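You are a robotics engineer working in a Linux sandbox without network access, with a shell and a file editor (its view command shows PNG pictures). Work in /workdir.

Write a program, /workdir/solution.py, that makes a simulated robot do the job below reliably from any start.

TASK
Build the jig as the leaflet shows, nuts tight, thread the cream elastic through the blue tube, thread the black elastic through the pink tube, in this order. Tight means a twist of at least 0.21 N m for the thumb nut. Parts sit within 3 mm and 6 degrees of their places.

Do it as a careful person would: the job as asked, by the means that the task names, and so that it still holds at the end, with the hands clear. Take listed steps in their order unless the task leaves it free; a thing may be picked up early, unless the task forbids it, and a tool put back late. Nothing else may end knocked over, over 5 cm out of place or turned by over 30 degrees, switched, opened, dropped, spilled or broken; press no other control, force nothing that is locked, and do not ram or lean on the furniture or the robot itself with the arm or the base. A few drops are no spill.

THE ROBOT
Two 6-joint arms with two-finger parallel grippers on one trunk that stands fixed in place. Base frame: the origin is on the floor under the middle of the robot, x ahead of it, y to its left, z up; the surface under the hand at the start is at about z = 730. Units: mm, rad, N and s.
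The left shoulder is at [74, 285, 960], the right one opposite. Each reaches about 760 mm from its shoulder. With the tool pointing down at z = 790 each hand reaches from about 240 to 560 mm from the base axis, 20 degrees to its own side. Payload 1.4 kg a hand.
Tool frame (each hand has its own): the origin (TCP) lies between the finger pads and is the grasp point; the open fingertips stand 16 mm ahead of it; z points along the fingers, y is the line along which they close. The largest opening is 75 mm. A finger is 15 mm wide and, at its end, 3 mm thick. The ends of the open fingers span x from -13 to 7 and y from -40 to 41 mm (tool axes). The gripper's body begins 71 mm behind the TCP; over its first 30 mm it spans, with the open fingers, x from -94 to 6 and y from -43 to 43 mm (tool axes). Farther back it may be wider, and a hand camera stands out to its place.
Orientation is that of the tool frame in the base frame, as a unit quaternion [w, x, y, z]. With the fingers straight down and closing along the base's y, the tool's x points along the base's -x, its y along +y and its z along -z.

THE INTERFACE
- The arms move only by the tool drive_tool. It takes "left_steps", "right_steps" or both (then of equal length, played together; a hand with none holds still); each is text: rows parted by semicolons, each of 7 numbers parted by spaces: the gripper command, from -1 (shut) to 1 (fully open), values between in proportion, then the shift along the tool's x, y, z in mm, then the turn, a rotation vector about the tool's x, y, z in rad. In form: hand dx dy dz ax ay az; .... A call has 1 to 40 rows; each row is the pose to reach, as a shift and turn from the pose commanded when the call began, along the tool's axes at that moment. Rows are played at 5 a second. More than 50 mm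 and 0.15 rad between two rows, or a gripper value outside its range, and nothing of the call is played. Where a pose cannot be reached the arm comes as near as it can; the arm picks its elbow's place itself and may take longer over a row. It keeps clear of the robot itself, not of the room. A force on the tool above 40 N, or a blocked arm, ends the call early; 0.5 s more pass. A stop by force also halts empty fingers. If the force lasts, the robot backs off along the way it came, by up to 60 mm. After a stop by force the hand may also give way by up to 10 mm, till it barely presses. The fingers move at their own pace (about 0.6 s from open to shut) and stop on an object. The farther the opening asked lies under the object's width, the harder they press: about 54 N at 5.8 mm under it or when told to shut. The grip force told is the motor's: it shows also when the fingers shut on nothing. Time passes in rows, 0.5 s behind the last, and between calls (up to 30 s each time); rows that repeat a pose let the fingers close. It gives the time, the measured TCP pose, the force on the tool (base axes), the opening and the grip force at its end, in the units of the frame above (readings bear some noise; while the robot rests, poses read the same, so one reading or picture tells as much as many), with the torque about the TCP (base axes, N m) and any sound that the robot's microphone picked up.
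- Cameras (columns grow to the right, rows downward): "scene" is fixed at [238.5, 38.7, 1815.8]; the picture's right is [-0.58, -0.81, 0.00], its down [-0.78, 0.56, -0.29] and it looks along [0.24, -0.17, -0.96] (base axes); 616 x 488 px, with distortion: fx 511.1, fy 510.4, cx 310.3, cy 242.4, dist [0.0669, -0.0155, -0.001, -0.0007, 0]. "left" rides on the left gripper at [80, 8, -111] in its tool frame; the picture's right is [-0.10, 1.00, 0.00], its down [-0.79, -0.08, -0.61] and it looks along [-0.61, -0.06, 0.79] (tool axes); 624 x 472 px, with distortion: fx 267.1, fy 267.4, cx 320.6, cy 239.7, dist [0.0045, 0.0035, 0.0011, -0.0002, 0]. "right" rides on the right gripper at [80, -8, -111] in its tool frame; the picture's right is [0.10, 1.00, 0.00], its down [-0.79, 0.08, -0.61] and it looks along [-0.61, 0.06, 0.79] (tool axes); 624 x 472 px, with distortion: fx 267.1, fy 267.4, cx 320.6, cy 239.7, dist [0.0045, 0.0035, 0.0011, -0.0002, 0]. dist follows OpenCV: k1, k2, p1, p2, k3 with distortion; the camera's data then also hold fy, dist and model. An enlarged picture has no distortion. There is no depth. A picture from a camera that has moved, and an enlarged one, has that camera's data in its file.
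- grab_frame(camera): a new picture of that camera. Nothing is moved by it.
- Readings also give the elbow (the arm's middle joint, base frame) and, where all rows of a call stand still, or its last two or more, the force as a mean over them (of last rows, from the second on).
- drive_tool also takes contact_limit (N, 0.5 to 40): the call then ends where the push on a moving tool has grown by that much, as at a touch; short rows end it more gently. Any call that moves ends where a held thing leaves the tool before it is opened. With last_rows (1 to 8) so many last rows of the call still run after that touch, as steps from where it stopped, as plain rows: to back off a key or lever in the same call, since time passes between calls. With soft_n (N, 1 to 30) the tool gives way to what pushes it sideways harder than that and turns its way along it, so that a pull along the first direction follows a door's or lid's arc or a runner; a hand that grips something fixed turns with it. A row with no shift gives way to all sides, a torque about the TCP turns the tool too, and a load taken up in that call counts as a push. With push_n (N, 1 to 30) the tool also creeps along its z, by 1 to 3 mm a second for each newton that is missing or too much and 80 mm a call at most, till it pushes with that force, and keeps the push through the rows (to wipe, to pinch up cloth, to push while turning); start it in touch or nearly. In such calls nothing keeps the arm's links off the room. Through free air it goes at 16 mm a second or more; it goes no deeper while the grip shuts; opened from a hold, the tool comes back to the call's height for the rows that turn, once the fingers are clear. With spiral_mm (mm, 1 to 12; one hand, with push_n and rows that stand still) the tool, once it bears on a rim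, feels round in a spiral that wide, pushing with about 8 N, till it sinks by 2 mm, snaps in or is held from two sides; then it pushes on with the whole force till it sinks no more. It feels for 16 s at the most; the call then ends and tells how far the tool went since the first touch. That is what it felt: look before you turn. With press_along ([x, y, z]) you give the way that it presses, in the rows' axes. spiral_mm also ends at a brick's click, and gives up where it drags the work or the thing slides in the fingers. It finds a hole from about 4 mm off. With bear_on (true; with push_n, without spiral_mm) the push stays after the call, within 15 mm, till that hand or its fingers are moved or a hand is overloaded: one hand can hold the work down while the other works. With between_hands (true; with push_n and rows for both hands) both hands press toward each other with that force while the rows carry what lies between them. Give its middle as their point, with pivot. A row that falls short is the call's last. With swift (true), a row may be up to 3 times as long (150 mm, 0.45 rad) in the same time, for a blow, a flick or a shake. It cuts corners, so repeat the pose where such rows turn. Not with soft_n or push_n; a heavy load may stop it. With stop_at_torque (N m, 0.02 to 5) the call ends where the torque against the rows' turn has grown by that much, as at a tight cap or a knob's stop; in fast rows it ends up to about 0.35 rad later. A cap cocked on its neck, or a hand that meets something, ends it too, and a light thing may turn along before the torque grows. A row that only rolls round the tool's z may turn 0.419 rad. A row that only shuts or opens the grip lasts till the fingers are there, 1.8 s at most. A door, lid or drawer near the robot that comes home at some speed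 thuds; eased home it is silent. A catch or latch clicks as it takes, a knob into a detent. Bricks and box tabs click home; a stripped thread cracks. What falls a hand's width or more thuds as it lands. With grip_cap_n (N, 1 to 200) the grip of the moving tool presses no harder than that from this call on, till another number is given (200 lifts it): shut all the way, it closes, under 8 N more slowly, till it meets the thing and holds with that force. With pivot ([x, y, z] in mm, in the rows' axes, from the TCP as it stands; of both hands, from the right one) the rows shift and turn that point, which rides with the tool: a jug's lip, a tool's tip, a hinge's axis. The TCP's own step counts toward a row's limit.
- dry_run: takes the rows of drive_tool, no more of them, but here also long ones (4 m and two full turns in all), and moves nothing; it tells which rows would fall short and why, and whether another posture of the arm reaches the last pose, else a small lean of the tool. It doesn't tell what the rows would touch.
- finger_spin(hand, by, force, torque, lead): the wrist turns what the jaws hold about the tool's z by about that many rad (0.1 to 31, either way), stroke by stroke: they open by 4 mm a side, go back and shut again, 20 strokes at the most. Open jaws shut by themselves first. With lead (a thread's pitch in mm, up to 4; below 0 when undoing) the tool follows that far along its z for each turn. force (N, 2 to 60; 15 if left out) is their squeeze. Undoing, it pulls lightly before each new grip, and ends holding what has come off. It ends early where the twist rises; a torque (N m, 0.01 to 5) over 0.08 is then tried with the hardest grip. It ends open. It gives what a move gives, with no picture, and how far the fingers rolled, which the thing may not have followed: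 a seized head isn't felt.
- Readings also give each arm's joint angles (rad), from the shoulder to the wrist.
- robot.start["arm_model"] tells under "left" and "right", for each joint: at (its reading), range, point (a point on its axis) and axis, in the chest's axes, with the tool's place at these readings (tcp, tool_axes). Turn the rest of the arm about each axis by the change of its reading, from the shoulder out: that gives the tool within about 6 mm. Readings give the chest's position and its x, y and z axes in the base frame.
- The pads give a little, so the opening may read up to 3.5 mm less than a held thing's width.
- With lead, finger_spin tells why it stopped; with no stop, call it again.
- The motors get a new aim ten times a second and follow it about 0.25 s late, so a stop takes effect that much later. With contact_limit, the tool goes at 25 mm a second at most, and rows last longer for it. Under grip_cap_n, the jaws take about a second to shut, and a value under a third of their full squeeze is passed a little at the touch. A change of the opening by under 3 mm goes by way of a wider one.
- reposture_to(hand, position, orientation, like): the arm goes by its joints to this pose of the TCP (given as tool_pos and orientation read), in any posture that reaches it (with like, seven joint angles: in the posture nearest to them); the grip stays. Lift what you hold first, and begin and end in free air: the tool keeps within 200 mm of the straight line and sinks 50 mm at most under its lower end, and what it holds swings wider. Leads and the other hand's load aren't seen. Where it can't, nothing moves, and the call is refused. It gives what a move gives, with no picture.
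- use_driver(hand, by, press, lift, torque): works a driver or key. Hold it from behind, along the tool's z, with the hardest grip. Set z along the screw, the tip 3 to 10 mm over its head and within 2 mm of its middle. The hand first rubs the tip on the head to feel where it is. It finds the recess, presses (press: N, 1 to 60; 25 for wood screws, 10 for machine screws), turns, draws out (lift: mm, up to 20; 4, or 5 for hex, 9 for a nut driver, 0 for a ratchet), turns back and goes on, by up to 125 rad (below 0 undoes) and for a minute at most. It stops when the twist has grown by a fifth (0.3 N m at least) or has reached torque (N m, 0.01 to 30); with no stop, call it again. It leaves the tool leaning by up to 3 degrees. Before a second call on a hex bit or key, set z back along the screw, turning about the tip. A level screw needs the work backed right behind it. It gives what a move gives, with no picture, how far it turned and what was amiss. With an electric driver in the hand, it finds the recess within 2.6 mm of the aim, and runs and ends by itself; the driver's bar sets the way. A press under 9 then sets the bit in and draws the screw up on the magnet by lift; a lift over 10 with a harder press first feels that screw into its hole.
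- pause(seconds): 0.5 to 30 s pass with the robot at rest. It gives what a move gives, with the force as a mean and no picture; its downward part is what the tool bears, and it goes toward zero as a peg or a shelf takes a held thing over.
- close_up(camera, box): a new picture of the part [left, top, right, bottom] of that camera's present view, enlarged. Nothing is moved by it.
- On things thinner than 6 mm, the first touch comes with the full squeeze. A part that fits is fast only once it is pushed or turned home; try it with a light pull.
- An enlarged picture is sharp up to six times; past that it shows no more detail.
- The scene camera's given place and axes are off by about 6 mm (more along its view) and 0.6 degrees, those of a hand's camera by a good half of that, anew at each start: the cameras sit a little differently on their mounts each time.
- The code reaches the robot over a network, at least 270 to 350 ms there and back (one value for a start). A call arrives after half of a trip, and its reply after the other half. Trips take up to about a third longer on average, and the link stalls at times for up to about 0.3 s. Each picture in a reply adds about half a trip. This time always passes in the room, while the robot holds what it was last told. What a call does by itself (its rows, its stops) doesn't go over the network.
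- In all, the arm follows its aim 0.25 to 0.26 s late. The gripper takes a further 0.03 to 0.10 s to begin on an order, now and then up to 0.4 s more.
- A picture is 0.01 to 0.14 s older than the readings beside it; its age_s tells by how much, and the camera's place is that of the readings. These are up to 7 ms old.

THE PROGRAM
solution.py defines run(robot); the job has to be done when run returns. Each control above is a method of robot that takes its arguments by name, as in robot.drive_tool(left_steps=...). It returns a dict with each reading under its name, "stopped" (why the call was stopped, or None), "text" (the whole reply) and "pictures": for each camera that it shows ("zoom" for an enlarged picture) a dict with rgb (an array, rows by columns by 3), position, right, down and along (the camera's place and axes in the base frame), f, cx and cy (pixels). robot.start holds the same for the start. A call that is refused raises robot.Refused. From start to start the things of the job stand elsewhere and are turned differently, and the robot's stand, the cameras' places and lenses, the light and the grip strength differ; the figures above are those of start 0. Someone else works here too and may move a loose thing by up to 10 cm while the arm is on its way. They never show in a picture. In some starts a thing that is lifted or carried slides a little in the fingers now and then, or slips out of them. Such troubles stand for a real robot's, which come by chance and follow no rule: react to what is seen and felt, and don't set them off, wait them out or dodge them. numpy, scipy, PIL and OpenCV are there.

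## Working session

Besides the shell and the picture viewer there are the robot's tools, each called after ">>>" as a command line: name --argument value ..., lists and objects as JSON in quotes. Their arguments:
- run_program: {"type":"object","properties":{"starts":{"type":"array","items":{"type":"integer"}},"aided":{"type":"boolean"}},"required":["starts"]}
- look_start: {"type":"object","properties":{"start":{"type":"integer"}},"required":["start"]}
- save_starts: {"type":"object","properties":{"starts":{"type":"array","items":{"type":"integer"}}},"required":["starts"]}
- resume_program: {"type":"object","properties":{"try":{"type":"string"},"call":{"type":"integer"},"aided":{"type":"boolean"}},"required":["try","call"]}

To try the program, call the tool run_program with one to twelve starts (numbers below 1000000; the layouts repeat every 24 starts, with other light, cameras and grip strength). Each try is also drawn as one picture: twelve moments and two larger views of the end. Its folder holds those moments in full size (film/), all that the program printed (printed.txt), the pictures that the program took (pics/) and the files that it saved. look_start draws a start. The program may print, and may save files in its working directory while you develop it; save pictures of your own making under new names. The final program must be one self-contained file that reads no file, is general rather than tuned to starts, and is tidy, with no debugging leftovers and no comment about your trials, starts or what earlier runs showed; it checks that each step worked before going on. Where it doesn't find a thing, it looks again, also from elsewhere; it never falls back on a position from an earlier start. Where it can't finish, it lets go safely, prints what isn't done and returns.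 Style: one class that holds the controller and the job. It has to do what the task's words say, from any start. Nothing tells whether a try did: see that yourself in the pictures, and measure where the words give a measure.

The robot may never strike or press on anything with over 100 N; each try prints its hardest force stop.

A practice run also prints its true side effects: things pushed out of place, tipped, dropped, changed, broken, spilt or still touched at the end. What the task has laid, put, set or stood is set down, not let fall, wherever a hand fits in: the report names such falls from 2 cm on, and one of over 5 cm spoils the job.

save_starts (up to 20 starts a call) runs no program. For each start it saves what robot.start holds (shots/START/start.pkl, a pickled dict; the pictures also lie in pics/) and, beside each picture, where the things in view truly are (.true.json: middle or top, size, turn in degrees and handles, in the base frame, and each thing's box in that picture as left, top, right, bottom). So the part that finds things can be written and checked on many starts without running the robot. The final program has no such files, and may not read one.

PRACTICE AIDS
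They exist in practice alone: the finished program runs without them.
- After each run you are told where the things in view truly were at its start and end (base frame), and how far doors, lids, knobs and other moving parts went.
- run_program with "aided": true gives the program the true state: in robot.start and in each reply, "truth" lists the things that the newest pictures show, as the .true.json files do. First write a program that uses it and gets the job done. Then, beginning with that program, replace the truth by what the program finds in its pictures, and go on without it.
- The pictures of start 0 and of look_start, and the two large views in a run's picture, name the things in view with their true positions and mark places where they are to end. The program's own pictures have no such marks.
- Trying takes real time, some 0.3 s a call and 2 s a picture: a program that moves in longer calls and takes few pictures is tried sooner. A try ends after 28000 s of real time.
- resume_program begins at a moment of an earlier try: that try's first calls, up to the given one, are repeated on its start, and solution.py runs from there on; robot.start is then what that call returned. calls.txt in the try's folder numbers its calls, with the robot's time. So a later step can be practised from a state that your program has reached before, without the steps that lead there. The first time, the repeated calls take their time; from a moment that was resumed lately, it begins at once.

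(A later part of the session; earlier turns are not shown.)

```bash
cd /workdir/dev; cat off.py load.py; head -40 kin.py; grep -n "def \|^class " detect.py vision.py; cat /workdir/tmp/h1.py
```

```text
"""exec this: offline Job from a state file: job=offline('026_start0/state_198.pkl')"""
import sys,os,pickle,glob,time
sys.path.insert(0,'/workdir/dev')
from mont import mont
for _f in ('kin','shapes','vision','detect','calib','consts','arm','plan'): exec(compile(open(f'/workdir/dev/{_f}.py').read(),_f+'.py','exec'))
exec(compile(''.join(open(f'/workdir/dev/{_f}.py').read() for _f in ('job','calib_job','pick','build','thread','main') if os.path.exists(f'/workdir/dev/{_f}.py')),'job.py','exec'))
_s=open('/workdir/dev/load.py').read(); exec(_s[_s.index('np.set_printoptions'):])
def say(*a): pass
DEV={}
_s=open('/workdir/dev/trace.py').read(); exec(_s[_s.index('def restore'):_s.index('def dump')])
def offline(p): return restore(None,'/workdir/runs/'+p)
def put(job,hand,T,width=None):
    R=forward(hand,job.cal.readings(hand,T)); x,y,z,w=Rotation.from_matrix(R[:3,:3]).as_quat()
    job.reply[hand+'_orientation']=[w,x,y,z]; job.reply[hand+'_tool_pos']=R[:3,3]
    if width is not None: job.reply[hand+'_width']=width
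def calls(d):
    f=open(d+'/calls.pkl','rb'); out=[]
    while True:
        try: out.append(pickle.load(f))
        except EOFError: return out
import json
def picview(job,run,n,hand='right',width=None):
    f=sorted(glob.glob('/workdir/runs/%s/pics/*_zoom.png'%run),key=lambda s:int(s.split('/')[-1].split('_')[0]))[n]
    p=json.load(open(f[:-4]+'.json')); p['rgb']=cv2.imread(f)[...,::-1].copy()
    q=inverse(hand,camera_pose(p)@inv(job.cal.given[hand]))
    return View(p,hand,q,job.width(hand) if width is None else width,job.cal.mount(hand),job.cal.camera(hand,q),job.tint[hand])
import sys,pickle,time,glob
sys.path.insert(0,'/workdir/dev')
from mont import mont
for _f in ('kin','shapes','vision','calib'): exec(compile(open(f'/workdir/dev/{_f}.py').read(),_f+'.py','exec'))
import os
if os.path.exists('/workdir/dev/detect.py'): exec(compile(open('/workdir/dev/detect.py').read(),'detect.py','exec'))
np.set_printoptions(precision=2,suppress=True,linewidth=170)
def rd(r,h):
    w,x,y,z=r[h+'_orientation']; return pose(Rotation.from_quat([x,y,z,w]).as_matrix(),r[h+'_tool_pos'])
def mounts(d):
    _s=pickle.load(open('/workdir/shots/%s/start.pkl'%d.split('start')[-1],'rb'))
    return {h:inv(rd(_s,h))@camera_pose(_s['pictures'][h]) for h in SIDE}
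def loadcal(d):
    cal=Calibration(mounts(d)); cal.x,cal.P=pickle.load(open(d+'/cal.pkl','rb')); return cal
def mkview(s,cal,table=None):
    h=s['cam']; q=inverse(h,camera_pose(s['pic'])@inv(cal.given[h]))
    return View(s['pic'],h,q,s['read'][h+'_width'],cal.mount(h),cal.camera(h,q),table)
def overlay(v,items,own=True):
    im=v.rgb[...,::-1].copy()
    if own: cv2.drawContours(im,cv2.findContours(v.own,cv2.RETR_LIST,cv2.CHAIN_APPROX_NONE)[0],-1,(255,0,255),1)
    for sh,T in items:
        for u in visible_edges(v,sh,T)[1]: cv2.circle(im,tuple((u*16).astype(int)),12,(0,0,255) if sh.colour=='yellow' else (0,255,255),-1,cv2.LINE_AA,4)
    return im
def truthT(t): return pose(rz(np.radians(t['yaw'])),[*t['centre'][:2],730 if t['name']=='jig base' else t['centre'][2]])
def rundir(x):
    if x.startswith('s'): return sorted(glob.glob('/workdir/runs/*_start%s'%x[1:])+glob.glob('/workdir/runs/*_start%s_*'%x[1:]))[-1]
    if os.path.isdir('/workdir/runs/'+x[1:]): return '/workdir/runs/'+x[1:]
    return sorted(glob.glob('/workdir/runs/'+x[1:]+'*'))[-1]
def loadview(d,n):
    s=pickle.load(open('%s/views/%d.pkl'%(d,n),'rb'))
    v=View(dict(rgb=cv2.imdecode(s['png'],1),f=s['f'],cx=s['centre'][0],cy=s['centre'][1]),s['hand'],s['joints'],s['width'],s['mount'],s['cam'],s['table'],s.get('frame',np.eye(4)))
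    v.fits,v.truth,v.width,v.things=s['fits'],s['truth'],s['width'],[(SHAPES[k],T) for k,T in s['things']]
    return v
"""Builds the threading jig and threads both elastics.

The right arm finds the parts with its hand camera, slides the base within reach of both arms, lays in the tubes
(blue at the FRONT label), slides the guide pipes through them, sets the bars and thumb nuts on the studs and
tightens the nuts. The left arm then pushes each bodkin into its pipe, and the right arm draws it through.
Parts are located by fitting their edges to the pictures, and each sight of the base corrects the arm's readings.

Units are mm and rad. Poses are 4 x 4 matrices, in the robot's base frame unless told otherwise.
"""
import copy

import cv2
import numpy as np
from scipy.optimize import least_squares
from scipy.spatial import cKDTree
from scipy.spatial.transform import Rotation

# ---------------------------------------------------------------- geometry and the arms' kinematics

TABLE = 730.0
UP = np.array([0.0, 0.0, 1.0])
SIDE = {"right": 1.0, "left": -1.0}
JOINT_LO = np.array([-2.583, -1.535, 0.035, -1.535, 0.035, -2.059])
JOINT_HI = np.array([3.019, 2.059, 3.054, 1.535, 3.106, 2.059])
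TOOL_AT_ZERO = np.array([[0.0, 0.0, 1.0], [0.0, 1.0, 0.0], [-1.0, 0.0, 0.0]])
UPPER, FORE, FORE_BEND = 264.0, np.hypot(245.0, 60.0), np.arctan2(60.0, 245.0)
WRIST_TO_TCP = np.array([44.0, 0.0, 166.3])


def unit(v):
    v = np.asarray(v, float)
    return v / np.linalg.norm(v)


def rot(v):
    return cv2.Rodrigues(np.asarray(v, float))[0]


def rotvec(R):
    return Rotation.from_matrix(R).as_rotvec()
detect.py:8:def table_heading(picture):
detect.py:25:    def on_edges(a):
detect.py:32:def find_fingertips(view, opening):
detect.py:71:def blobs(view, colour, least):
detect.py:83:def long_axis(points):
detect.py:89:def colour_match(view, kind, T, others=()):
detect.py:106:def spread_for(kind, T, place=8.0, height=0.7, turn=0.15, tilt=0.01):
detect.py:115:def find_loose(view, kind, others=()):
detect.py:137:def spot_base(view, shape, yaw, calibrated):
detect.py:157:def front_evidence(view, T, others=(), squarely=0.3):
detect.py:176:def find_streak(view, kind, region, depths):
detect.py:203:def fit_bodkin(sightings, guess, spread, pivot=0.0, others=(), doubt=0.3, ends=2):
detect.py:213:    def placed(d):
detect.py:230:    def misfit(d):
detect.py:238:def strand_across(view, kind, end, radii, droop=0.0):
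detect.py:249:def tip_ahead(view, kind, T, streak):
vision.py:5:def ramp(x, lo, hi):
vision.py:9:def twist(d):
vision.py:13:def untwist(T):
vision.py:17:def camera_pose(picture):
vision.py:22:class View:
vision.py:25:    def __init__(self, picture, hand, joints, opening, mount, cam, table=None, frame=np.eye(4)):
vision.py:41:    def tool(self):
vision.py:44:    def pixels(self, in_camera):
vision.py:47:    def project(self, points):
vision.py:50:    def rays(self, uv):
vision.py:54:    def on_level(self, uv, z):
vision.py:58:    def within(self, points, depths, sides):
vision.py:63:    def open_at(self, uv, border=3):
vision.py:67:    def at(self, image, uv):
vision.py:71:    def table_tint(self):
vision.py:81:    def contrast(self):
vision.py:99:    def colour(self, name):
vision.py:115:    def silhouette(self, shape, T, grow=0.0):
vision.py:127:    def field(self):
vision.py:137:    def edges_near(self, image, uv, normal, reach, least):
vision.py:157:class Fit:
vision.py:160:    def __init__(self, T, score=0.0, count=0, cover=0.0, information=None):
vision.py:164:def visible_edges(view, shape, T, others=()):
vision.py:191:def refine(views, shape, T, sigma, reach, others=()):
vision.py:232:def best_shift(view, shape, T, reach, others=(), keep_height=False):
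vision.py:251:def find_base(view, shape, guess, doubt, others=(), calibrated=False):
vision.py:259:    def by_own_edges(T, reach):
vision.py:264:    def close_in(model, T):
exec(open('/workdir/dev/off.py').read())
def table_heading(picture):
    spots = np.stack(np.meshgrid(np.arange(-300, 1200, 5.0), np.arange(-1200, 1200, 5.0), [TABLE]), -1)[:, :, 0]
    near = apply(inv(camera_pose(picture)), spots)
    uv = (picture["f"] * near[..., :2] / np.maximum(near[..., 2:], 1) + [picture["cx"], picture["cy"]]).astype(np.float32)
    rgb = cv2.remap(cv2.blur(picture["rgb"], (3, 3)), uv, None, cv2.INTER_LINEAR)
    log, lit = np.log(rgb + 10.0), rgb[..., 1] > 45
    tint = log[..., [0, 2]] - log[..., 1:2]
    greenness = -tint.sum(2)
    usual = np.median(tint[lit & (greenness > np.percentile(greenness[lit], 85))], 0)
    for _ in range(3):
        green = lit & (np.abs(tint - usual).max(2) < 0.06)
        usual = np.median(tint[green], 0)
    green = cv2.morphologyEx(green.astype(np.uint8), cv2.MORPH_OPEN, np.ones((9, 9), np.uint8))
    _, label, stats, _ = cv2.connectedComponentsWithStats(green)
    green = (stats[label, 4] > 0.15 * stats[1:, 4].max()) & (label > 0)
    inside = cv2.erode(rgb.any(2).astype(np.uint8), np.ones((7, 7), np.uint8)) > 0
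    rim = green & (cv2.erode(green.astype(np.uint8), np.ones((3, 3), np.uint8)) == 0)
    def support(a):
        along = spots[rim] @ np.array([heading(a + k * np.pi / 2) for k in range(4)]).T
        return (along > np.percentile(along, 99.5, 0) - 10)[inside[rim]].sum()
    A=np.radians(np.arange(-45, 45)); S=np.array([support(a) for a in A]); a=A[S.argmax()]
    about = azimuth(spots[green].mean(0)) + 0.3
    vis=rgb[...,::-1].copy(); vis[rim]=(0,0,255)
    return about + wrap(a - about, np.pi / 2), about, S.max(), S[np.abs(wrap(A-a,np.pi/2))>0.17].max(), vis.transpose(1,0,2)[::-1,::-1].copy()
P={}
for f in glob.glob('/workdir/runs/*/pics/000_scene.png')+glob.glob('/workdir/shots/*/pics/000_scene.png'):
    s=int(f.split('/')[-3].split('start')[-1].split('_')[0]); P[s]=f
out=[];ims=[]
for s,f in sorted(P.items(),key=lambda k:(k[0]%24,k[0])):
    p=json.load(open(f[:-4]+'.json')); p['rgb']=cv2.imread(f)[...,::-1].copy()
    t=time.time(); h,ab,m,m2,vis=table_heading(p); out.append('%d:%.0f(%.0f) %d/%d'%(s,np.degrees(h),np.degrees(ab),m,m2))
    cv2.putText(vis,out[-1],(4,24),0,0.8,(255,255,255),2); ims.append((m/m2,vis))
print(' | '.join(out),time.time()-t)
mont([v for r,v in sorted(ims,key=lambda k:k[0])[:12]],4,'/workdir/tmp/m.png',0.9)
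```

```bash
cd /workdir/dev; cat pick.py
```

```text
    # ------------------------------------------------------------ taking and setting down

    def grasps(self, part, T, to_fit):
        """Ways to take the part at T, as tool pose, opening and cost: to fit it, or just to move it."""
        kind, middle, found = part.kind, T[:3, 3], []
        upright, top = abs(T[2, 2]) > 0.7, part.points(T)[:, 2].max()
        around = np.arange(24) * np.pi / 12

        def add(side, tilt, touch, opening, cost=0.0, pad=(0, 0, 10)):
            R = hand_frame(side, np.radians(tilt))
            G = pose(R, touch - R @ pad)
            lift = max(TABLE + 2.5 - apply(G, hand_corners(opening))[:, 2].min(), 0)
            if to_fit or apply(G, [7, 0, 16])[2] + lift < top - 5:
                found.append((moved(G, lift * UP), opening, cost + abs(tilt) / 15 * (not to_fit)))

        if kind == "bar":
            axis = azimuth(T[:3, 0])
            for side in (axis, axis + np.pi):
                if to_fit:
                    add(side, 0, middle, 42)
                    continue
                for tilt in (0, -20, -40, -55):
                    for skew in (0, -0.4, 0.4, -0.8, 0.8):
                        for along in (0, 30, 50):
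                            add(side + skew, tilt, middle + along * heading(side), 42 + 41 * abs(skew),
                                8 * abs(skew) + along / 15)
        elif kind == "nut":
            for side in around:
                for tilt in (0, -20, -40, -50, -55) if not to_fit else (0,) if T[2, 2] > 0 else (-50,):
                    add(side, tilt, middle, 54)
        elif not upright:
            for side in azimuth(T[:3, 2]) + np.array([0, np.pi]):
                for tilt in (0, -15) if to_fit else (0, -20, -40):
                    if kind == "pipe" and to_fit:
                        add(side, -tilt, middle - 29 * heading(side) - 4 * UP, 48, pad=(7, 0, 16))
                    else:
                        add(side, tilt, middle - 5 * UP, 48 if kind == "pipe" else 68, pad=(0, 0, 14))
                        for skew in () if to_fit else (-0.4, 0.4):
                            add(side + skew, tilt, middle - 5 * UP, 75, 4, pad=(0, 0, 14))
        else:
            for side in around:
                if not to_fit:
                    for tilt in (0, -20, -40, -55, -63, -72):
                        add(side, tilt, middle + (26 if kind == "pipe" else 6) * UP, 55 if kind == "pipe" else 72)
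                elif kind == "pipe":
                    for tilt in (-65, -72, -58):
                        add(side, tilt, middle + 29 * UP - 4 * heading(side), 55, abs(tilt + 65) / 5, (7, 0, 16))
                else:
                    add(side, -55, middle + 10 * heading(side), 72, pad=(0, 0, 0))
        return found

    def best_grasp(self, hand, grasps, points, rise=55.0):
        """The grasp with the most room and reach: its room, tool pose and opening, or None."""
        q, ranked, best = self.joints(hand), [], (-np.inf, None)
        for G, opening, cost in grasps:
            reach = min(self.slack(hand, G), self.slack(hand, moved(G, rise * UP)) + 0.02)
            if reach > 0.07:
                ranked.append((25 * min(reach, 0.3) - cost - np.abs(inverse(hand, G) - q).max(), G, opening))
        for merit, G, opening in sorted(ranked, key=lambda r: -r[0]):
            if merit + 14 < best[0]:
                break
            room = min(self.clearance(hand, moved(G, z * UP), points, opening, TABLE - 20) for z in (0, rise / 2, rise))
            merit += min(room, 14) - 30 * (room < 4)
            if merit > best[0]:
                best = merit, (room, G, opening)
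        return best[1]

    def sight(self, hand, part, low=False):
        """Look at the part where it is expected and correct its pose. False where it isn't there."""
        view, others = self.look(hand, apply(part.T, part.shape.corners), 28), self.things(part)
        spread = spread_for(part.kind, part.T, 2.5, 2.0) if low else spread_for(part.kind, part.T, 6.0, 1.0)
        T = best_shift(view, part.shape, part.T, 14, others, keep_height=not low)[1]
        fits = [refine([view], part.shape, start, spread, 4, others) for start in (part.T, T)]
        fit = refine([view], part.shape, max(fits, key=lambda f: f.score).T, spread, 2, others)
        if part.kind == "nut" and not low:
            over = best_shift(view, part.shape, fit.T @ pose(rx(np.pi)), 14, others, keep_height=True)[1]
            for reach in (4, 2):
                other = refine([view], part.shape, over, spread, reach, others)
                over = other.T
            say("nut", fit.score, "turned over", other.score)
            # A nut that lies hub up shows nearly all the edges of one that lies hub down, but not the reverse.
            if other.score + 0.13 * np.sign(part.T[2, 2]) > fit.score:
                fit, part.T = other, part.T @ pose(rx(np.pi))
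        if fit.score > 0.5 and colour_match(view, part.kind, fit.T, others)[0] > 0.2:
            part.T = level(fit.T, part.T)
            return True
        return False

    def search(self, hand, part):
        """Find a part that isn't where it was: first nearby, then all over the table."""
        for distance, steep in ((300, 1.1), (380, 0.9)):
            self.viewpoint(hand, np.r_[part.T[:2, 3], TABLE + 10], distance, steep=steep)
            fits = find_loose(self.look(hand), part.kind, self.things(part))
            fits = [f for f in fits if f.score > 0.55 and self.stranger(part.kind, f.T, 30, part)]
            if fits and gap(fits[0].T, part.T)[0] < 220:
                part.T = fits[0].T
                return
        self.recount()
        raise Trouble("the " + NAMES[part.kind] + " wasn't where it had been")

    def pick(self, hand, part, to_fit):
        """Take the part up. False where no grasp serves."""
        if self.held[hand]:
            self.put_down(hand)
        seen = False
        for _ in range(5):
            choice = self.best_grasp(hand, self.grasps(part, part.T, to_fit), self.obstacles(hand, part))
            if choice is None or choice[0] < 4:
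                return False
            _, G, self.opening[hand] = choice
            before, low = part.T, G[2, 2] > -0.85
            if low and not seen:
                self.viewpoint(hand, part.T[:3, 3], 210, azimuth(apply(G, [80, 0, -111]) - G[:3, 3]), 0.85)
                seen = self.sight(hand, part)
                if not seen:
                    self.search(hand, part)
                continue
            self.travel(hand, moved(G, (40 if low else 55) * UP), hold=3)
            if not self.sight(hand, part, low):
                seen = False
                self.search(hand, part)
                continue
            G = part.T @ inv(before) @ G
            if gap(before, part.T)[0] > 12 or gap(before, part.T)[1] > 0.2 or self.slack(hand, G) < 0.03:
                continue
            if self.close_on(hand, part, G):
                return True
            seen = False
        raise Trouble("the " + NAMES[part.kind] + " couldn't be taken up")

    def close_on(self, hand, part, G, away=30 * UP):
        """Come down on the grasp, shut the fingers and move off by away. False where they hold nothing."""
        self.follow(hand, [moved(G, z * UP) for z in (36, 22, 10, 0)], hold=3)
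        if gap(self.tool(hand), G)[0] < 7 and part.kind not in BODKINS:
            self.settle(hand, G, 1.5, tries=2)
        if gap(self.tool(hand), G)[0] < 7:
            high = self.tool(hand)[2, 3] - G[2, 3]
            if part.kind in BODKINS and high > -1.5:
                self.nod(hand, high + 2.5)
            tool, opening = self.tool(hand), self.opening[hand]
            width = self.fingers(hand, 0)
            if 0.75 < width / GRIPPED[part.kind] < 1.9:
                if part.kind == "bar" and part.upright != (width > 13):
                    part.T = moved(part.T, (-2 if width > 13 else 2) * UP) @ pose(rx(np.pi / 2))
                part.T = facing(part.T, G, part.kind)
                self.held[hand], self.in_hand[hand] = part, squared(inv(tool) @ part.T, part.kind)
                self.line(hand, moved(G, away))
                self.check_hold(hand)
                return True
            self.fingers(hand, opening)
        self.line(hand, moved(G, 55 * UP))
        return False

    def let_go(self, hand, opening, back):
        """Open the fingers and draw the hand back by that shift."""
        part, T = self.held[hand], self.tool(hand)
        self.fingers(hand, opening)
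        if part:
            part.T, self.held[hand] = T @ self.in_hand[hand], None
        self.line(hand, moved(T, back), hold=0)

    def free_spot(self, hand, part, rest, also=()):
        """A pose on the table for the held part, resting as in rest, handy and out of the base's way.
        also holds further tool poses, in the part's axes, that have to be feasible there. Or None."""
        cells = apply(self.frame, GRID[::3, ::3][GRID[::3, ::3, 1] < 0])
        reach = np.linalg.norm(cells[:, :2] - shoulder(hand)[:2], axis=1)
        cells = cells[(reach > 250) & (reach < 460) & (self.room_at(cells) > 40)]
        site, points = self.cal.base() if self.site is None else self.site, self.obstacles(hand, part)
        way = np.array([B[:2, 3] for B in straight(self.cal.base(), site)])
        local = np.abs(apply(inv(site), cells))
        merit = np.minimum(self.spare(cells, part), 110) + 0.5 * np.minimum(self.room_at(cells), 80)
        merit -= 0.08 * np.linalg.norm(cells - rest[:3, 3], axis=1)
        merit -= 3 * np.maximum(np.linalg.norm(cells[:, :2] - shoulder(hand)[:2], axis=1) - 425, 0)
        merit -= 2 * np.maximum(165 - cKDTree(way).query(cells[:, :2])[0], 0)
        merit -= 40 * (part.kind in ("pipe", "blue", "pink")) * (local[:, :2] < [260, 120]).all(1)
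        camera = azimuth((rest @ inv(self.in_hand[hand]))[:3, 0])
        for cell in cells[np.argsort(-merit)[:200:2]]:
            for turn in (0, 0.5, -0.5, 1.0, -1.0, 1.5, -1.5):
                T = pose(rz(bearing(hand, cell)[0] + np.pi + turn - camera) @ rest[:3, :3], [*cell[:2], rest[2, 3]])
                poses, cloud = [T @ G for G in (inv(self.in_hand[hand]), *also)], part.points(T)[::5]
                if (min(self.leeway(hand, moved(G, z * UP)) for G in poses for z in (0, 50)) > 0.08
                        and self.spare(cloud, part).min() > 25 and self.room_at(cloud).min() > 15
                        and not in_the_way(cloud, straight(self.cal.base(), site))
                        and min(self.clearance(hand, G, points, 75, TABLE - 40) for G in poses) > 10):
                    return T
        return None

    def touch_down(self, hand, rest, short=0.0):
        if rest is None:
            raise Trouble("no free place for the " + NAMES[self.held[hand].kind])
        G = moved(rest @ inv(self.in_hand[hand]), short * UP)
        self.travel(hand, moved(G, 30 * UP))
        self.check_hold(hand)
        self.follow(hand, [moved(G, z * UP) for z in (16, 6, 1, -2.5)], touching=True, hold=3)

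    def put_down(self, hand):
        """Set the held part down the way up that it was taken: on a free place, else back where it was."""
        part = self.held[hand]
        rest = self.handy_spot(hand, part) if part.kind in BODKINS else self.free_spot(hand, part, part.T)
        rest = part.T if rest is None else rest
        self.touch_down(hand, rest)
        self.let_go(hand, self.width(hand) + (18 if part.kind in BODKINS else 24), 60 * UP)
        part.T = pose(rest[:3, :3], [*part.T[:2, 3], rest[2, 3]])

    def tip_over(self, hand):
        """Set the held bar down leaning so far that it settles on its next face."""
        part = self.held[hand]
        rest = self.free_spot(hand, part, pose(part.T[:3, :3] @ rx(0.9), [*part.T[:2, 3], TABLE + 12]))
        self.touch_down(hand, rest)
        self.let_go(hand, self.width(hand) + 6, -28 * heading(azimuth(self.tool(hand)[:3, 2])) + 2 * UP)
        self.line(hand, moved(self.tool(hand), 40 * UP))

    def flip(self, hand):
        """Turn the held nut over: stand it on its rim, tilt the open fingers back, and take it the other half."""
        part = self.held[hand]
        G = part.T @ inv(self.in_hand[hand])

        def tilted(degrees, middle, offset=(0, 0, 10)):
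            R = hand_frame(azimuth(G[:3, 0]), np.radians(degrees))
            return pose(R, middle - R @ offset)

        middle = np.r_[part.T[:2, 3], TABLE + 15.5]
        on_rim = tilted(32, middle, self.in_hand[hand][:3, 3]) @ self.in_hand[hand]
        back = [inv(on_rim) @ tilted(degrees, middle) for degrees in range(32, -51, -8)]
        rest = self.free_spot(hand, part, on_rim, back[::5])
        self.touch_down(hand, rest, 2.0)
        self.fingers(hand, 38)
        self.follow(hand, [rest @ T for T in back], hold=3)
        self.fingers(hand, 0)
        self.check_hold(hand)
        self.follow(hand, [moved(rest @ T, 14 * UP) for T in back[::-1]]
                    + [moved(rest @ back[0], z * UP) for z in (6, 0, -4)], touching=True, hold=3)
        self.let_go(hand, 50, 60 * UP)

    def rake(self, hand, part):
        """Draw a part that can't be gripped toward the arm with the shut fingers' tips. False where there is no way."""
        cloud, points, ranked = part.points(), self.obstacles(hand, part), []
        along = heading(long_axis(cloud))
        half = np.ptp(cloud @ along) / 2
        inward = bearing(hand, part.T[:3, 3])[0] + np.pi
        for offset in (0, -0.45 * half, 0.45 * half, -0.85 * half, 0.85 * half) if half > 30 else (0,):
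            spot = part.T[:3, 3] + offset * along
            for turn in (0, -0.5, 0.5, -1.0, 1.0):
                pull = heading(inward + turn)
                strip = cloud[np.abs((cloud - spot) @ np.cross(UP, pull)) < 5]
                behind, top = ((spot - strip) @ pull).max(), cloud[:, 2].max()
                spare = min(self.spare((cloud[::9, None] + np.outer([30, 70], pull)).reshape(-1, 3), part).min(), 20)
                for back, height, cost in ((behind + 13, TABLE + 4, 0), (behind + 5, TABLE + 4, 6), (0, top - 1, 25)):
                    for tilt in np.radians([0, -25, -45, -52, -57]):
                        R = hand_frame(inward, tilt)
                        G = pose(R, np.r_[(spot - back * pull)[:2], height] - R @ [7, 0, 16])
                        if min(self.slack(hand, G), self.slack(hand, moved(G, 35 * UP))) > 0.015:
                            ranked.append((cost + 4 * abs(turn) + abs(offset) / 10 - spare, G, pull, 6.0 * (back == 0)))
        for _, G, pull, press in sorted(ranked, key=lambda r: r[0]):
            shifts = 35 * UP, 0, 40 * pull, 80 * pull
            if min(self.clearance(hand, moved(G, s), points, 0, TABLE - 3) for s in shifts) > 4:
                self.opening[hand] = 0.0
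                self.travel(hand, moved(G, 35 * UP))
                self.follow(hand, [moved(G, z * UP) for z in (20, 8, -press)]
                            + [moved(G, s * pull - press * UP) for s in range(8, 81, 8)], touching=True)
                self.line(hand, moved(G, 74 * pull + 45 * UP), hold=0)
                part.T = moved(part.T, 60 * pull)
                return True
        return False

    def shift(self, part):
        """Move a part to a free place. Where it is hemmed in a neighbour goes first; from afar it is drawn nearer."""
        hand = self.builder
        if self.pick(hand, part, False):
            return self.put_down(hand)
        others = [p for p in self.parts if p.seat is None and p is not part]
        alone = self.best_grasp(hand, self.grasps(part, part.T, False), self.obstacles(hand, part, *others))
        if alone is None or alone[0] < 4:
            if self.rake(hand, part):
                return self.search(hand, part)
            alone = 0, pose(hand_frame(bearing(hand, part.T[:3, 3])[0] + np.pi, -0.9), part.T[:3, 3]), 40
        for other in sorted(others, key=lambda p: hand_distance(apply(inv(alone[1]), p.points()), alone[2]).min())[:2]:
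            if self.pick(hand, other, False):
                return self.put_down(hand)
        raise Trouble("the " + NAMES[part.kind] + " can't be reached")

    def take(self, kind):
        """Take up a loose part of that kind so that it can be fitted."""
        hand = self.builder
        for _ in range(7):
            loose = [p for p in self.of_kind(kind) if p.seat is None]
            if not loose:
                self.recount()
                continue
            loose.sort(key=lambda p: bearing(hand, p.T[:3, 3])[1])
            part = next((p for p in loose if self.pick(hand, p, True)), None)
            if part is None:
                self.shift(loose[0])
                continue
            if kind == "nut" and part.T[2, 2] < 0:
                self.flip(hand)
            elif kind == "bar" and not part.upright:
                self.tip_over(hand)
            else:
                return part
            self.search(hand, part)
        raise Trouble("no " + NAMES[kind] + " could be taken up")

    def make_room(self, poses, opening):
        """Move the loose parts away that the building hand would meet in these poses."""
        for part in [p for p in self.parts if p.seat is None]:
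            if min(hand_distance(apply(inv(T), part.points()), opening).min() for T in poses) < 10:
                self.shift(part)

    # ------------------------------------------------------------ moving the base within reach

    def reach_at(self, B):
        """Least joint slack over the poses that the job needs with the base at B."""
        hand, d = self.builder, heading(exit_side(B))
        least = min(self.leeway(hand, B @ T) for y in TUBES for T in pipe_poses(y))
        for s in (-1, 1):
            if least > 0:
                lane = s * LANE_Y * np.array([0, 1, 0])
                turning = [pose(hand_frame(robot_side(B) + a), [s * STUD_X, 0, 135]) for a in (-1, 0, 1)]
                feeding = [pose(hand_frame(azimuth(-d), -0.6), lane - x * d + 75 * UP) for x in (50, 205)]
                drawing = [pose(hand_frame(azimuth(-d), -0.1), lane + x * d + 62 * UP) for x in (62, self.pull)]
                laying = max(min(self.leeway(hand, B @ T) for T in tube_poses(s * LANE_Y, a)) for a in (0, np.pi))
                least = min(least, laying, *(self.slack(hand, B @ T) for T in turning),
                            *(self.leeway("left", B @ T) for T in feeding),
                            *(self.leeway(hand, B @ T) for T in drawing))
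        return least

    def on_table(self, B, margin):
        """Whether the base at B, and the strip where the bodkins come out, lie on bare table."""
        strip = [x * heading(exit_side(B)) + [0, y, 0] for x in (100, 200, max(self.pull + 30, 245)) for y in TUBES]
        return self.room_at(apply(B, np.vstack([FOOTPRINT, strip]))).min() >= margin

    def choose_site(self):
        """Where the base is to stand, and the parts that are in its way there."""
        now, loose = self.cal.base(), [(p, p.points()[::7]) for p in self.parts if p.seat is None]
        sites = [self.frame @ pose(rz(yaw), [x, y, TABLE]) for x in range(355, 520, 15) for y in range(-260, -100, 15)
                 for turn in np.radians(np.arange(56, 135, 8)) for yaw in (turn, turn - np.pi)]
        best, tight = (np.inf, None, []), min(self.room_at(apply(now, FOOTPRINT)).min(), 10)
        for effort, B in sorted(((0.1 * gap(now, B)[0] + 25 * gap(now, B)[1], B) for B in sites), key=lambda s: s[0]):
            if effort > best[0]:
                break
            if not self.on_table(B, 15) or sum(in_the_way(c, [B]) for _, c in loose) * 50 + effort > best[0]:
                continue
            way, reach = drag_path(now, B), self.reach_at(B)
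            if reach > 0.15 and all(self.room_at(apply(T, FOOTPRINT)).min() >= tight for T in way):
                blocking = [p for p, cloud in loose if in_the_way(cloud, way)]
                cost = effort + 50 * len(blocking) + 200 * max(0.3 - reach, 0) + 15 * (not self.on_table(B, 35))
                cost += sum(25 for p, c in loose if p.kind == "pipe" and p not in blocking
                            and (np.abs(apply(inv(B), p.T[:3, 3])[:2]) < [200, 110]).all())
                best = min(best, (cost, B, blocking), key=lambda b: b[0])
        if best[1] is None:
            self.pull = SHORT_PULL
            raise Trouble("no place for the base within reach")
        return best[1:]

    def look_at_base(self, hand):
        """Measure the base again; where it isn't found, look for it all over the table."""
        for distance, margin, doubt in ((290, 30, 1.0), (380, 120, 3.0 if self.calibrated[hand] else 1.0)):
            self.viewpoint(hand, self.cal.base()[:3, 3] + 35 * UP, distance)
            view = self.look(hand, apply(self.cal.base(), SHAPES["base"].corners), margin)
            base = self.base_in(view, doubt)
            if base is not None:
                return view, base
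        self.overview()
        raise Trouble("the base wasn't where it had been")

    def drag(self, site):
        """Slide the base toward the site, by a rail or, where that is out of reach, by a stud."""
        hand, now = self.builder, self.cal.base()
        points, best = self.obstacles(hand, "base"), (0.0, None)
        holds = [(side, 46.5, 38.0) for side in (-np.pi / 2, np.pi / 2)]
        holds += [(side, 61.0, 30.0) for side in np.arange(12) * np.pi / 6]
        for side, depth, opening in holds:
            way = drag_path(now, site if depth < 50 else pose(now[:3, :3], now[:3, 3] * 0.4 + site[:3, 3] * 0.6))
            for x in (-STUD_X, STUD_X):
                for tilt in (-25, -10, -40):
                    R = hand_frame(side, np.radians(tilt))
                    grip = pose(R, [x, 0, 0] - R @ [0, 0, 10] * [1, 1, 0])
                    grip[2, 3] = depth - apply(grip, hand_corners(opening))[:, 2].min()
                    if min(self.slack(hand, moved(now @ grip, z * UP)) for z in (0, 65)) < 0.07:
                        continue
                    n, least = 0, 0.3
                    for B in way:
                        least_here = self.slack(hand, moved(B @ grip, 20 * UP))
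                        if least_here < 0.07 or self.clearance(hand, B @ grip, points, opening) < 6:
                            break
                        n, least = n + 1, min(least, least_here)
                    merit = n / len(way) * (1.0 if depth < 50 else 0.35) + 0.2 * least * (n > 0)
                    if merit > best[0]:
                        best = merit, (grip, opening, way[:n])
        if best[1] is None:
            raise Trouble("the base can't be reached")
        grip, self.opening[hand], way = best[1]
        self.travel(hand, moved(now @ grip, 65 * UP), hold=3)
        base = self.base_in(self.look(hand, apply(now, SHAPES["base"].corners)), 0.3)
        if base is None or gap(base, now)[0] > 15:
            return
        G = base @ grip
        self.follow(hand, [moved(G, z * UP) for z in (48, 30, 14, 0)], hold=3)
        if gap(self.tool(hand), G)[0] < 7 and self.fingers(hand, 0) > 4:
            self.slide_base(hand, base, way)
        self.let_go(hand, best[1][1], 70 * UP)

    def slide_base(self, hand, base, way):
        """Lead the gripped base along the way. The arm is soft, so it leans on till the base is there."""
        grip = inv(base) @ self.tool(hand)

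        def got():
            tool = self.tool(hand)
            R = rz(azimuth(tool[:3, 1]) - azimuth(grip[:3, 1]))
            return pose(R, np.r_[(apply(tool, [0, 0, 10]) - R @ apply(grip, [0, 0, 10]))[:2], TABLE])

        self.follow(hand, [moved(B @ grip, 20 * UP) for B in [base] + way], touching=True, step=18, hold=3)
        for _ in range(6):
            far, turn = gap(got(), way[-1])
            goal = self.cal.readings(hand, way[-1] @ inv(got()) @ self.tool(hand))
            say("slid", got(), far, turn, np.array(self.reply[hand + "_contact_force"]))
            if goal is None or far < 6 and turn < 0.05 or self.width(hand) < 4:
                break
            if not self.play(hand, [self.aim[hand] + (goal - self.joints(hand)) * min(0.8, 14 / far)], step=6, hold=3):
                break
        self.line(hand, self.tool(hand), touching=True)
        self.cal.set_base(got())

    def set_base_right(self):
        """Bring the base to where both arms can work on it."""
        for _ in range(12):
            if not self.front_known:
                self.read_front()
            now = self.cal.base()
            if self.reach_at(now) > 0.1 and self.on_table(now, 5):
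                self.site = None
                if self.front_known:
                    return
                raise Trouble("the base's FRONT label wasn't made out")
            self.site, blocking = self.choose_site()
            if blocking:
                self.shift(blocking[0])
            else:
                self.drag(self.site)
                self.look_at_base(self.builder)
        raise Trouble("the base couldn't be brought within reach")
```

```bash
cd /workdir/dev; cat build.py
```

```text
    # ------------------------------------------------------------ building the jig

    def see_held(self, view):
        """Measure where the part lies in the fingers, as it may have slid. Raises where it isn't there."""
        hand, pad = view.hand, pose(None, (0, 0, 10))
        part, grip = self.held[hand], self.in_hand[hand]
        yaw = 0.008 if part.kind == "bar" else 1e-3
        loose = [2.0, 0.5, 2.0, 0.008, 0.05, yaw]
        firm = [2.0, 0.5, 0.05, 0.008, 1e-3, yaw] if part.kind in ("bar", "nut") else loose
        tubes = [(p.shape, p.T) for p in self.parts if p.seat is not None and p.kind in TUBES.values()]
        fit = refine([view], part.shape, view.tool @ grip, firm, 3, tubes)
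        for turn in (0, -0.15, 0.15, -0.35, 0.35):
            if fit.score > 0.65:
                break
            T = best_shift(view, part.shape, view.tool @ pad @ pose(ry(turn)) @ inv(pad) @ grip, 14, tubes)[1]
            other = refine([view], part.shape, view.tool @ squared(inv(view.tool) @ T, part.kind), loose, 4, tubes)
            fit = other if other.score > fit.score + 0.1 + 0.3 * abs(turn) else fit
        if fit.score < 0.4:
            raise Trouble("the " + NAMES[part.kind] + " isn't seen in the fingers")
        self.in_hand[hand] = inv(view.tool) @ fit.T

    def gauge(self, hand, seat, free=True):
        """See the held part and the base in one picture. Gives the base's pose as that picture has it, or None;
        a hand that is free to move then goes to find the base."""
        self.check_hold(hand)
        corners = self.held[hand].shape.corners
        places = self.tool(hand) @ self.in_hand[hand], self.cal.base() @ seat
        view = self.look(hand, np.vstack([apply(T, corners) for T in places]), 45 + 15 * (seat[2, 3] > STUD_TOP))
        self.see_held(view)
        base = self.base_in(view, 0.05)
        if base is None and free:
            self.look_at_base(hand)
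        return base

    def hover(self, hand, seat, tries=3):
        """Bring the held part to this pose in the base's axes, by sight. Gives the base's pose."""
        self.travel(hand, moved(self.cal.base() @ seat @ inv(self.in_hand[hand]), 6 * UP), hold=3)
        for _ in range(4):
            base = self.gauge(hand, seat)
            G = (self.cal.base() if base is None else base) @ seat @ inv(self.in_hand[hand])
            far = gap(self.tool(hand), G)[0]
            if far > 15:
                self.travel(hand, moved(G, 6 * UP), hold=3)
            elif base is not None:
                self.line(hand, G, hold=3)
                self.settle(hand, G, 1.0, self.in_hand[hand][:3, 3], np.diag([1, 1, 0.3]), tries)
                return base
        raise Trouble("the " + NAMES[self.held[hand].kind] + " couldn't be brought over its place")

    def held_at(self, hand, base):
        """The held part's pose in the base's axes."""
        return inv(base) @ self.tool(hand) @ self.in_hand[hand]

    def seen_at(self, view, base, part, seat):
        """The pose, in the base's axes, of a part that should be at seat, or None."""
        spread, offsets = SEAT_SEARCH[part.kind]
        others = self.things(part, "base") + [(SHAPES["base"], base)]
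        fits = [(refine([view], part.shape, base @ seat @ pose(rz(turn), [0, 0, z]), spread, 2.5, others), z)
                for z, turn in [(z, 0) for z in offsets] + [(0, turn) for turn in BAR_TURNS if part.kind == "bar"]]
        fit = max(fits, key=lambda f: f[0].score - 0.012 * abs(f[1]) * (part.kind == "bar"))[0]
        say("seen_at", [round(f.score, 2) for f, _ in fits].__str__(), fit.count, untwist(inv(seat) @ inv(base) @ fit.T) * [1, 1, 1, 57, 57, 57])
        return inv(base) @ fit.T if fit.score > 0.5 else None

    def inspect(self, part, seat):
        """Look at a part in the jig. Gives its pose in the base's axes, or None where it isn't near its seat."""
        aside, above = ((1.3, 0.75), (-1.3, 0.8), (0.6, 0.8), (0, 1.0)), ((0, 1.2), (1.0, 1.0), (-1.0, 1.0))
        for turn, steep in aside if part.kind in ("bar", "nut") else above:
            target = apply(self.cal.base(), seat[:3, 3] * [0.6, 0.6, 1])
            self.viewpoint(self.builder, target, 220, bearing(self.builder, target)[0] + np.pi + turn, steep)
            view = self.look(self.builder, apply(self.cal.base(), SHAPES["base"].corners), 5)
            base = self.base_in(view, 0.05)
            if base is None:
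                view, base = self.look_at_base(self.builder)
            T = self.seen_at(view, base, part, seat)
            if T is not None:
                return T
        return None

    def expect(self, part, seat):
        """Like inspect, but a part that isn't seen in the jig counts as loose again."""
        T = self.inspect(part, seat)
        if T is None:
            part.seat = None
            raise Trouble("the " + NAMES[part.kind] + " isn't seen in its place")
        return T

    def confirm(self, part, seat):
        """Take the part as fitted where it is seen to sit right, else as loose; a bar on its stud stays there."""
        T = self.expect(part, seat)
        far, turn = gap(T, seat)
        if part.kind == "bar" and far < 5:
            self.accept(part, pose(T[:3, :3], [*T[:2, 3], seat[2, 3]]))
        elif far > 2.8 or turn > 0.08:
            part.seat, part.T = None, self.cal.base() @ T
        else:
            self.accept(part, seat)
        if far > 2.8 or turn > 0.08:
            raise Trouble("the " + NAMES[part.kind] + " doesn't sit right")

    def accept(self, part, seat):
        part.seat, part.T = seat, self.cal.base() @ seat

    def seated(self, kind, seat):
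        """The part of that kind that has been put at or near this seat, or None."""
        return next((p for p in self.of_kind(kind) if p.seat is not None and gap(p.seat, seat)[0] < 30), None)

    def lower(self, hand, base, seat, heights):
        """Lower the held part through these heights over its seat. Gives the height that it is left at."""
        G = base @ seat @ inv(self.in_hand[hand])
        self.follow(hand, [moved(G, z * UP) for z in heights], touching=True, hold=3)
        for _ in range(2):
            height = self.held_at(hand, base)[2, 3] - seat[2, 3]
            if height > 1.5 and self.reply[hand + "_contact_force"][2] < 4:
                self.nod(hand, min(height, 4) + 1)
        self.check_hold(hand)
        say("lowered", self.held_at(hand, base)[:3, 3] - seat[:3, 3], np.array(self.reply[hand + "_contact_force"]))
        return self.held_at(hand, base)[2, 3] - seat[2, 3]

    def lay_tube(self, y):
        """Lay the tube that belongs there into the trough at y."""
        hand, base, kind = self.builder, self.cal.base(), TUBES[y]
        side = max((0.0, np.pi), key=lambda a: min(self.leeway(hand, base @ T) for T in tube_poses(y, a)))
        seat = lane_seat(y, side, TUBE_LEAN)
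        part = self.seated(kind, seat)
        if part is None:
            self.make_room([base @ T for T in tube_poses(y, side)], 55)
            part = self.take(kind)
            for _ in range(4):
                base = self.hover(hand, moved(seat, 28 * UP))
                if self.lower(hand, base, seat, (18, 10, 4, 0)) < 3.5:
                    break
                self.line(hand, moved(self.tool(hand), 25 * UP))
            else:
                raise Trouble("the " + NAMES[kind] + " didn't go into its trough")
            self.let_go(hand, self.width(hand) + 7, 60 * UP)
            self.accept(part, seat)
        self.confirm(part, seat)

    def enter_tube(self, hand, y):
        """Slide the held pipe into the tube as far as the fingers allow. Gives the base's pose, or None."""

        def at(front, high, pitch=0.0):
            return pose(ry(-pitch), [front, y, AXIS_Z + high]) @ pose(lane_seat(y)[:3, :3], [-44, 0, 0])

        def tool_at(*stop):
            return base @ at(*stop) @ inv(self.in_hand[hand])

        def go(*stops, **options):
            self.follow(hand, [tool_at(*stop) for stop in stops], touching=True, hold=3, **options)

        def front():
            say("front", apply(self.held_at(hand, base), [0, 0, 44]) - [0, y, AXIS_Z], self.held_at(hand, base)[:3, 2] * 57, base[:3, :3].T @ self.reply[hand + "_contact_force"])
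            return apply(self.held_at(hand, base), [0, 0, 44])[0]

        base, inside = self.hover(hand, at(-34, 15)), False
        go((-34, 7), (-33, 0))
        self.settle(hand, tool_at(-32, 0), 1.0, apply(self.in_hand[hand], [0, 0, 44]), tries=2)
        try:
            for least, *ways in PIPE_LEGS:
                for stops in ways:
                    if stops:
                        go(*stops, contact_limit=10)
                    seen = self.gauge(hand, at(least + 10, 0), False)
                    base = base if seen is None else seen
                    if front() > least:
                        break
                else:
                    return None
            go((31, 0))
            inside = True
            return base
        finally:
            if self.held[hand] and not inside:
                go((min(front(), -24), 1), (-36, 2), (-38, 18))

    def push_pipe(self, hand, y):
        """Push the pipe's end flush with the rail, with the flat of the shut fingers."""
        above, behind, home = (pose(hand_frame(0), [x, y, z]) for x, z in ((-82, 100), (-80, 54), (-49.2, 54)))
        self.opening[hand], base = 0.0, self.cal.base()
        self.travel(hand, base @ above)
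        self.line(hand, base @ behind)
        base = self.base_in(self.look(hand, apply(base, SHAPES["base"].corners)), 0.05)
        if base is not None:
            self.line(hand, base @ home, step=8, touching=True, hold=3)
            self.follow(hand, [base @ moved(home, [-12, 0, 0])], hold=0)
        self.line(hand, self.cal.base() @ above, hold=0)

    def slide_pipe(self, y):
        """Slide a guide pipe through the tube at y, from the base's left."""
        hand, seat = self.builder, lane_seat(y)
        part = self.seated("pipe", seat)
        if part is None:
            self.lay_tube(y)
            self.make_room([self.cal.base() @ T for T in pipe_poses(y)], 45)
            part = self.take("pipe")
            base = next((b for b in (self.enter_tube(hand, y) for _ in range(3)) if b is not None), None)
            if base is None:
                raise Trouble("the guide pipe didn't go into its tube")
            self.let_go(hand, self.width(hand) + 12, 45 * UP - 8 * base[:3, 0])
            self.accept(part, moved(seat, [-13, 0, 0]))
        for _ in range(4):
            self.push_pipe(hand, y)
            self.accept(part, moved(seat, [self.expect(part, seat)[0, 3], 0, 0]))
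            if abs(part.seat[0, 3]) < 2.2:
                break
        else:
            raise Trouble("the guide pipe couldn't be pushed home")
        tube = self.seated(TUBES[y], seat)
        if colour_match(self.look(hand, tube.points()), tube.kind, tube.T)[0] < 0.25:
            tube.seat = part.seat = None
            self.shift(part)
            raise Trouble("the " + NAMES[tube.kind] + " isn't seen round its pipe")

    def off_line(self, hand, base, over, way):
        """Where the held part would pass over's level, moved along way: x and y of the tool; and its height."""
        off = (self.tool(hand) @ self.in_hand[hand] - base @ over)[:3, 3]
        return np.r_[(off - way * off[2] / way[2]) @ self.tool(hand)[:3, :2], off[2]]

    def aim_at_stud(self, hand, base, over, aside):
        """Land, by sight, where a nod of the arm brings the held part to over, and aside (mm) along the tool's x."""
        aim = None
        for attempt in range(10):
            fall = self.swing(hand, SHOULDER, self.in_hand[hand][:3, 3])
            G = base @ over @ inv(self.in_hand[hand])
            goal = self.cal.readings(hand, moved(G, 5 * fall / fall[2] + aside * G[:3, 0]))
            if aim is None:
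                aim = goal + np.where(BACK_OFF > 0, *BAND)
            else:
                aim = aim + (0.9 if attempt == 1 else 0.55) * (goal - self.joints(hand))
            self.land(hand, aim)
            base = self.gauge(hand, over)
            if base is None:
                base, aim = self.hover(hand, moved(over, 14 * UP), 0), None
                continue
            x, y, height = self.off_line(hand, base, over, fall)
            say("landed", x - aside, y, height)
            if abs(x - aside) < 0.6 + 0.08 * attempt and abs(y) < 2.5 and 0.5 < height < 11:
                if abs(y) > 0.3:
                    self.nudge(hand, ROLL, -y / (self.swing(hand, ROLL, self.in_hand[hand][:3, 3]) @ G[:3, 1]))
                return base
        raise Trouble("the " + NAMES[self.held[hand].kind] + " couldn't be aimed at its stud")

    def set_on_stud(self, hand, seat, half):
        """Get the stud into the held part's hole and lower it to seat; half is half the part's height."""
        over, aside = pose(seat[:3, :3], [*seat[:2, 3], STUD_TOP + half]), 0.0

        def height():
            return self.held_at(hand, base)[2, 3] - over[2, 3]

        for dither in (0, 0, 0.7, -0.7, 0, 1.4, -1.4, 0):
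            base = self.aim_at_stud(hand, self.hover(hand, moved(over, 14 * UP), 0), over, aside + dither)
            self.nod(hand, height() + 9)
            if height() > -5:
                self.nod(hand, 3)
            for sweep in (0.035, -0.07, 0.035):
                if height() > -5:
                    self.nudge(hand, ROLL, sweep, 5)
                    say("swept", height(), np.array(self.reply[hand + "_contact_force"]))
            base = self.gauge(hand, over, False)
            if base is not None:
                sight = (self.tool(hand) @ self.in_hand[hand] - self.cal.camera(hand, self.joints(hand)))[:3, 3]
                x, y, above = self.off_line(hand, base, over, UP)
                say("result", np.r_[x, y, above], self.off_line(hand, base, over, sight))
                if above < -3.5 and np.hypot(x, y) < 7:
                    if self.lower(hand, base, seat, np.linspace(height() + over[2, 3] - seat[2, 3], -2, 5)[1:]) < 6:
                        return
                else:
                    aside = np.clip(aside + 0.7 * (dither - self.off_line(hand, base, over, sight)[0]), -2.5, 2.5)
                if abs(above) > 1.5 and np.hypot(x, y) < 7:
                    # The stud's top, which the part rests on, tells how deep the part lies in the fingers.
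                    slide = self.tool(hand)[:3, :3].T @ sight * -0.8 * above / sight[2]
                    self.in_hand[hand], aside = moved(self.in_hand[hand], slide), 0.0
            self.line(hand, moved(self.tool(hand), 26 * UP), step=9)
        raise Trouble("the " + NAMES[self.held[hand].kind] + " didn't go on its stud")

    def bar_seat(self, x):
        return pose(hand_frame(robot_side(self.cal.base())), [x, 0, 76.5])

    def square_bar(self, hand, part, seat):
        """Turn a bar that sits askew on its stud back in line, by shutting the fingers on it."""
        G, self.opening[hand] = self.cal.base() @ seat @ pose(None, [-22, 0, -13]), 36.0
        self.travel(hand, moved(G, 40 * UP))
        self.follow(hand, [moved(G, z * UP) for z in (24, 10, 0)], hold=3)
        self.settle(hand, G)
        self.let_go(hand, self.fingers(hand, 0) + 8, 50 * UP)
        self.accept(part, seat)

    def fit_bar(self, x):
        """Set a clamp bar on the stud at x, across both pipes."""
        hand, seat = self.builder, self.bar_seat(x)
        part = self.seated("bar", seat)
        if part is None:
            part = self.take("bar")
            self.set_on_stud(hand, seat, 6)
            self.let_go(hand, self.width(hand) + 8, 50 * UP)
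            self.accept(part, seat)
        elif gap(part.seat, seat)[1] > 0.08:
            self.square_bar(hand, part, seat)
        self.confirm(part, seat)

    def stroke(self, hand, start, span):
        """Roll the gripped nut on from the tool pose start. True once it is tight."""

        def turned():
            return wrap(azimuth(start[:3, 0]) - azimuth(self.tool(hand)[:3, 0]) - span / 2) + span / 2

        for _ in range(8):
            angle, felt = turned(), []
            if angle > span - 0.15:
                break
            rolls = np.linspace(angle, span, int((span - angle) / 0.13) + 2)[1:]
            if self.follow(hand, [start @ pose(rz(a)) for a in rolls], touching=True, stop_at_torque=0.25):
                break
            angle = turned()
            while angle < span and (len(felt) < 3 or max(felt[-2:]) > 0.13):
                angle += 0.06
                self.follow(hand, [start @ pose(rz(angle))], touching=True, hold=3)
                felt.append(self.reply[hand + "_moment"][2])
                say("felt", angle, turned(), felt[-1])
                if len(felt) > 2 and min(felt[-3:]) > TIGHT:
                    return True
        return False

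    def grip_nut(self, hand, part, end):
        """Shut the fingers on the nut with the wrist at one end (0 or -1) of its roll. Gives the roll's span."""
        for _ in range(4):
            grip = part.seat[:3, 3] + 14.8 * UP
            centre = apply(self.cal.base(), grip)
            G = pose(hand_frame(bearing(hand, centre)[0] + np.pi), centre)
            reach = [a for a in np.arange(-16, 17) * 0.11 if self.slack(hand, G @ pose(rz(a))) > 0.08]
            if len(reach) < 8:
                raise Trouble("the thumb nut is out of reach")
            self.opening[hand] = 54.0
            if gap(self.tool(hand), G)[0] > 15:
                self.travel(hand, moved(G, 35 * UP))
            now = wrap(azimuth(G[:3, 0]) - azimuth(self.tool(hand)[:3, 0]))
            rolls = np.linspace(now, reach[end], int(abs(now - reach[end]) / 0.13) + 2)
            rises = [12] * len(rolls) + [6, 0]
            self.follow(hand, [moved(G, z * UP) @ pose(rz(a)) for a, z in zip([*rolls, rolls[-1], rolls[-1]], rises)])
            base = self.base_in(self.look(hand, apply(self.cal.base(), SHAPES["base"].corners), 0), 0.05)
            if base is not None:
                centre = apply(base, grip)
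                centre[2] = max(centre[2], G[2, 3] - 1)
            if self.settle(hand, pose(G[:3, :3] @ rz(reach[end]), centre), 2.2, tries=2) < 6:
                if abs(self.fingers(hand, 0) - 29) < 5:
                    return reach[-1] - reach[0]
                self.fingers(hand, 54)
                break
            self.line(hand, moved(self.tool(hand), 35 * UP))
        raise Trouble("the thumb nut isn't between the fingers")

    def run_down(self, hand, part, seat):
        """Turn the nut down its stud, stroke by stroke, till it is tight."""
        for _ in range(20):
            span = self.grip_nut(hand, part, 0)
            tight = self.stroke(hand, self.tool(hand), span)
            self.fingers(hand, 54)
            self.accept(part, seat if tight else between(part.seat, seat, 0.15))
            if tight:
                return self.line(hand, moved(self.tool(hand), 45 * UP), hold=0)
        raise Trouble("the thumb nut didn't get tight")

    def slacken(self, hand, part):
        span, start = self.grip_nut(hand, part, -1), self.tool(hand)
        self.follow(hand, [start @ pose(rz(-a)) for a in np.arange(0.1, span, 0.1)], touching=True)
        self.let_go(hand, 54, 45 * UP)

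    def bar_askew(self, x):
        seat = self.bar_seat(x)
        bar = self.inspect(self.seated("bar", seat), seat)
        return bar is not None and gap(bar, seat)[1] > 0.09

    def screw_nut(self, x):
        """Set a thumb nut on the stud at x, hub down, and tighten it."""
        hand = self.builder
        seat = pose(hand_frame(robot_side(self.cal.base())) @ ry(np.pi), [x, 0, 89.7])
        part = self.seated("nut", seat)
        if part is None:
            self.fit_bar(x)
            part = self.take("nut")
            self.set_on_stud(hand, moved(seat, 7 * UP), 8)
            self.fingers(hand, 54)
            self.held[hand] = None
            self.accept(part, moved(seat, 7 * UP))
        else:
            self.expect(part, seat)
            if self.bar_askew(x):
                self.square_bar(hand, self.seated("bar", seat), self.bar_seat(x))
        self.run_down(hand, part, seat)
        nut = self.inspect(part, seat)
        if nut is not None and nut[2, 3] > seat[2, 3] + 2.2:
            raise Trouble("the thumb nut isn't down on its bar")
        if self.bar_askew(x):
            self.slacken(hand, part)
            raise Trouble("the clamp bar has turned under its nut")
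```

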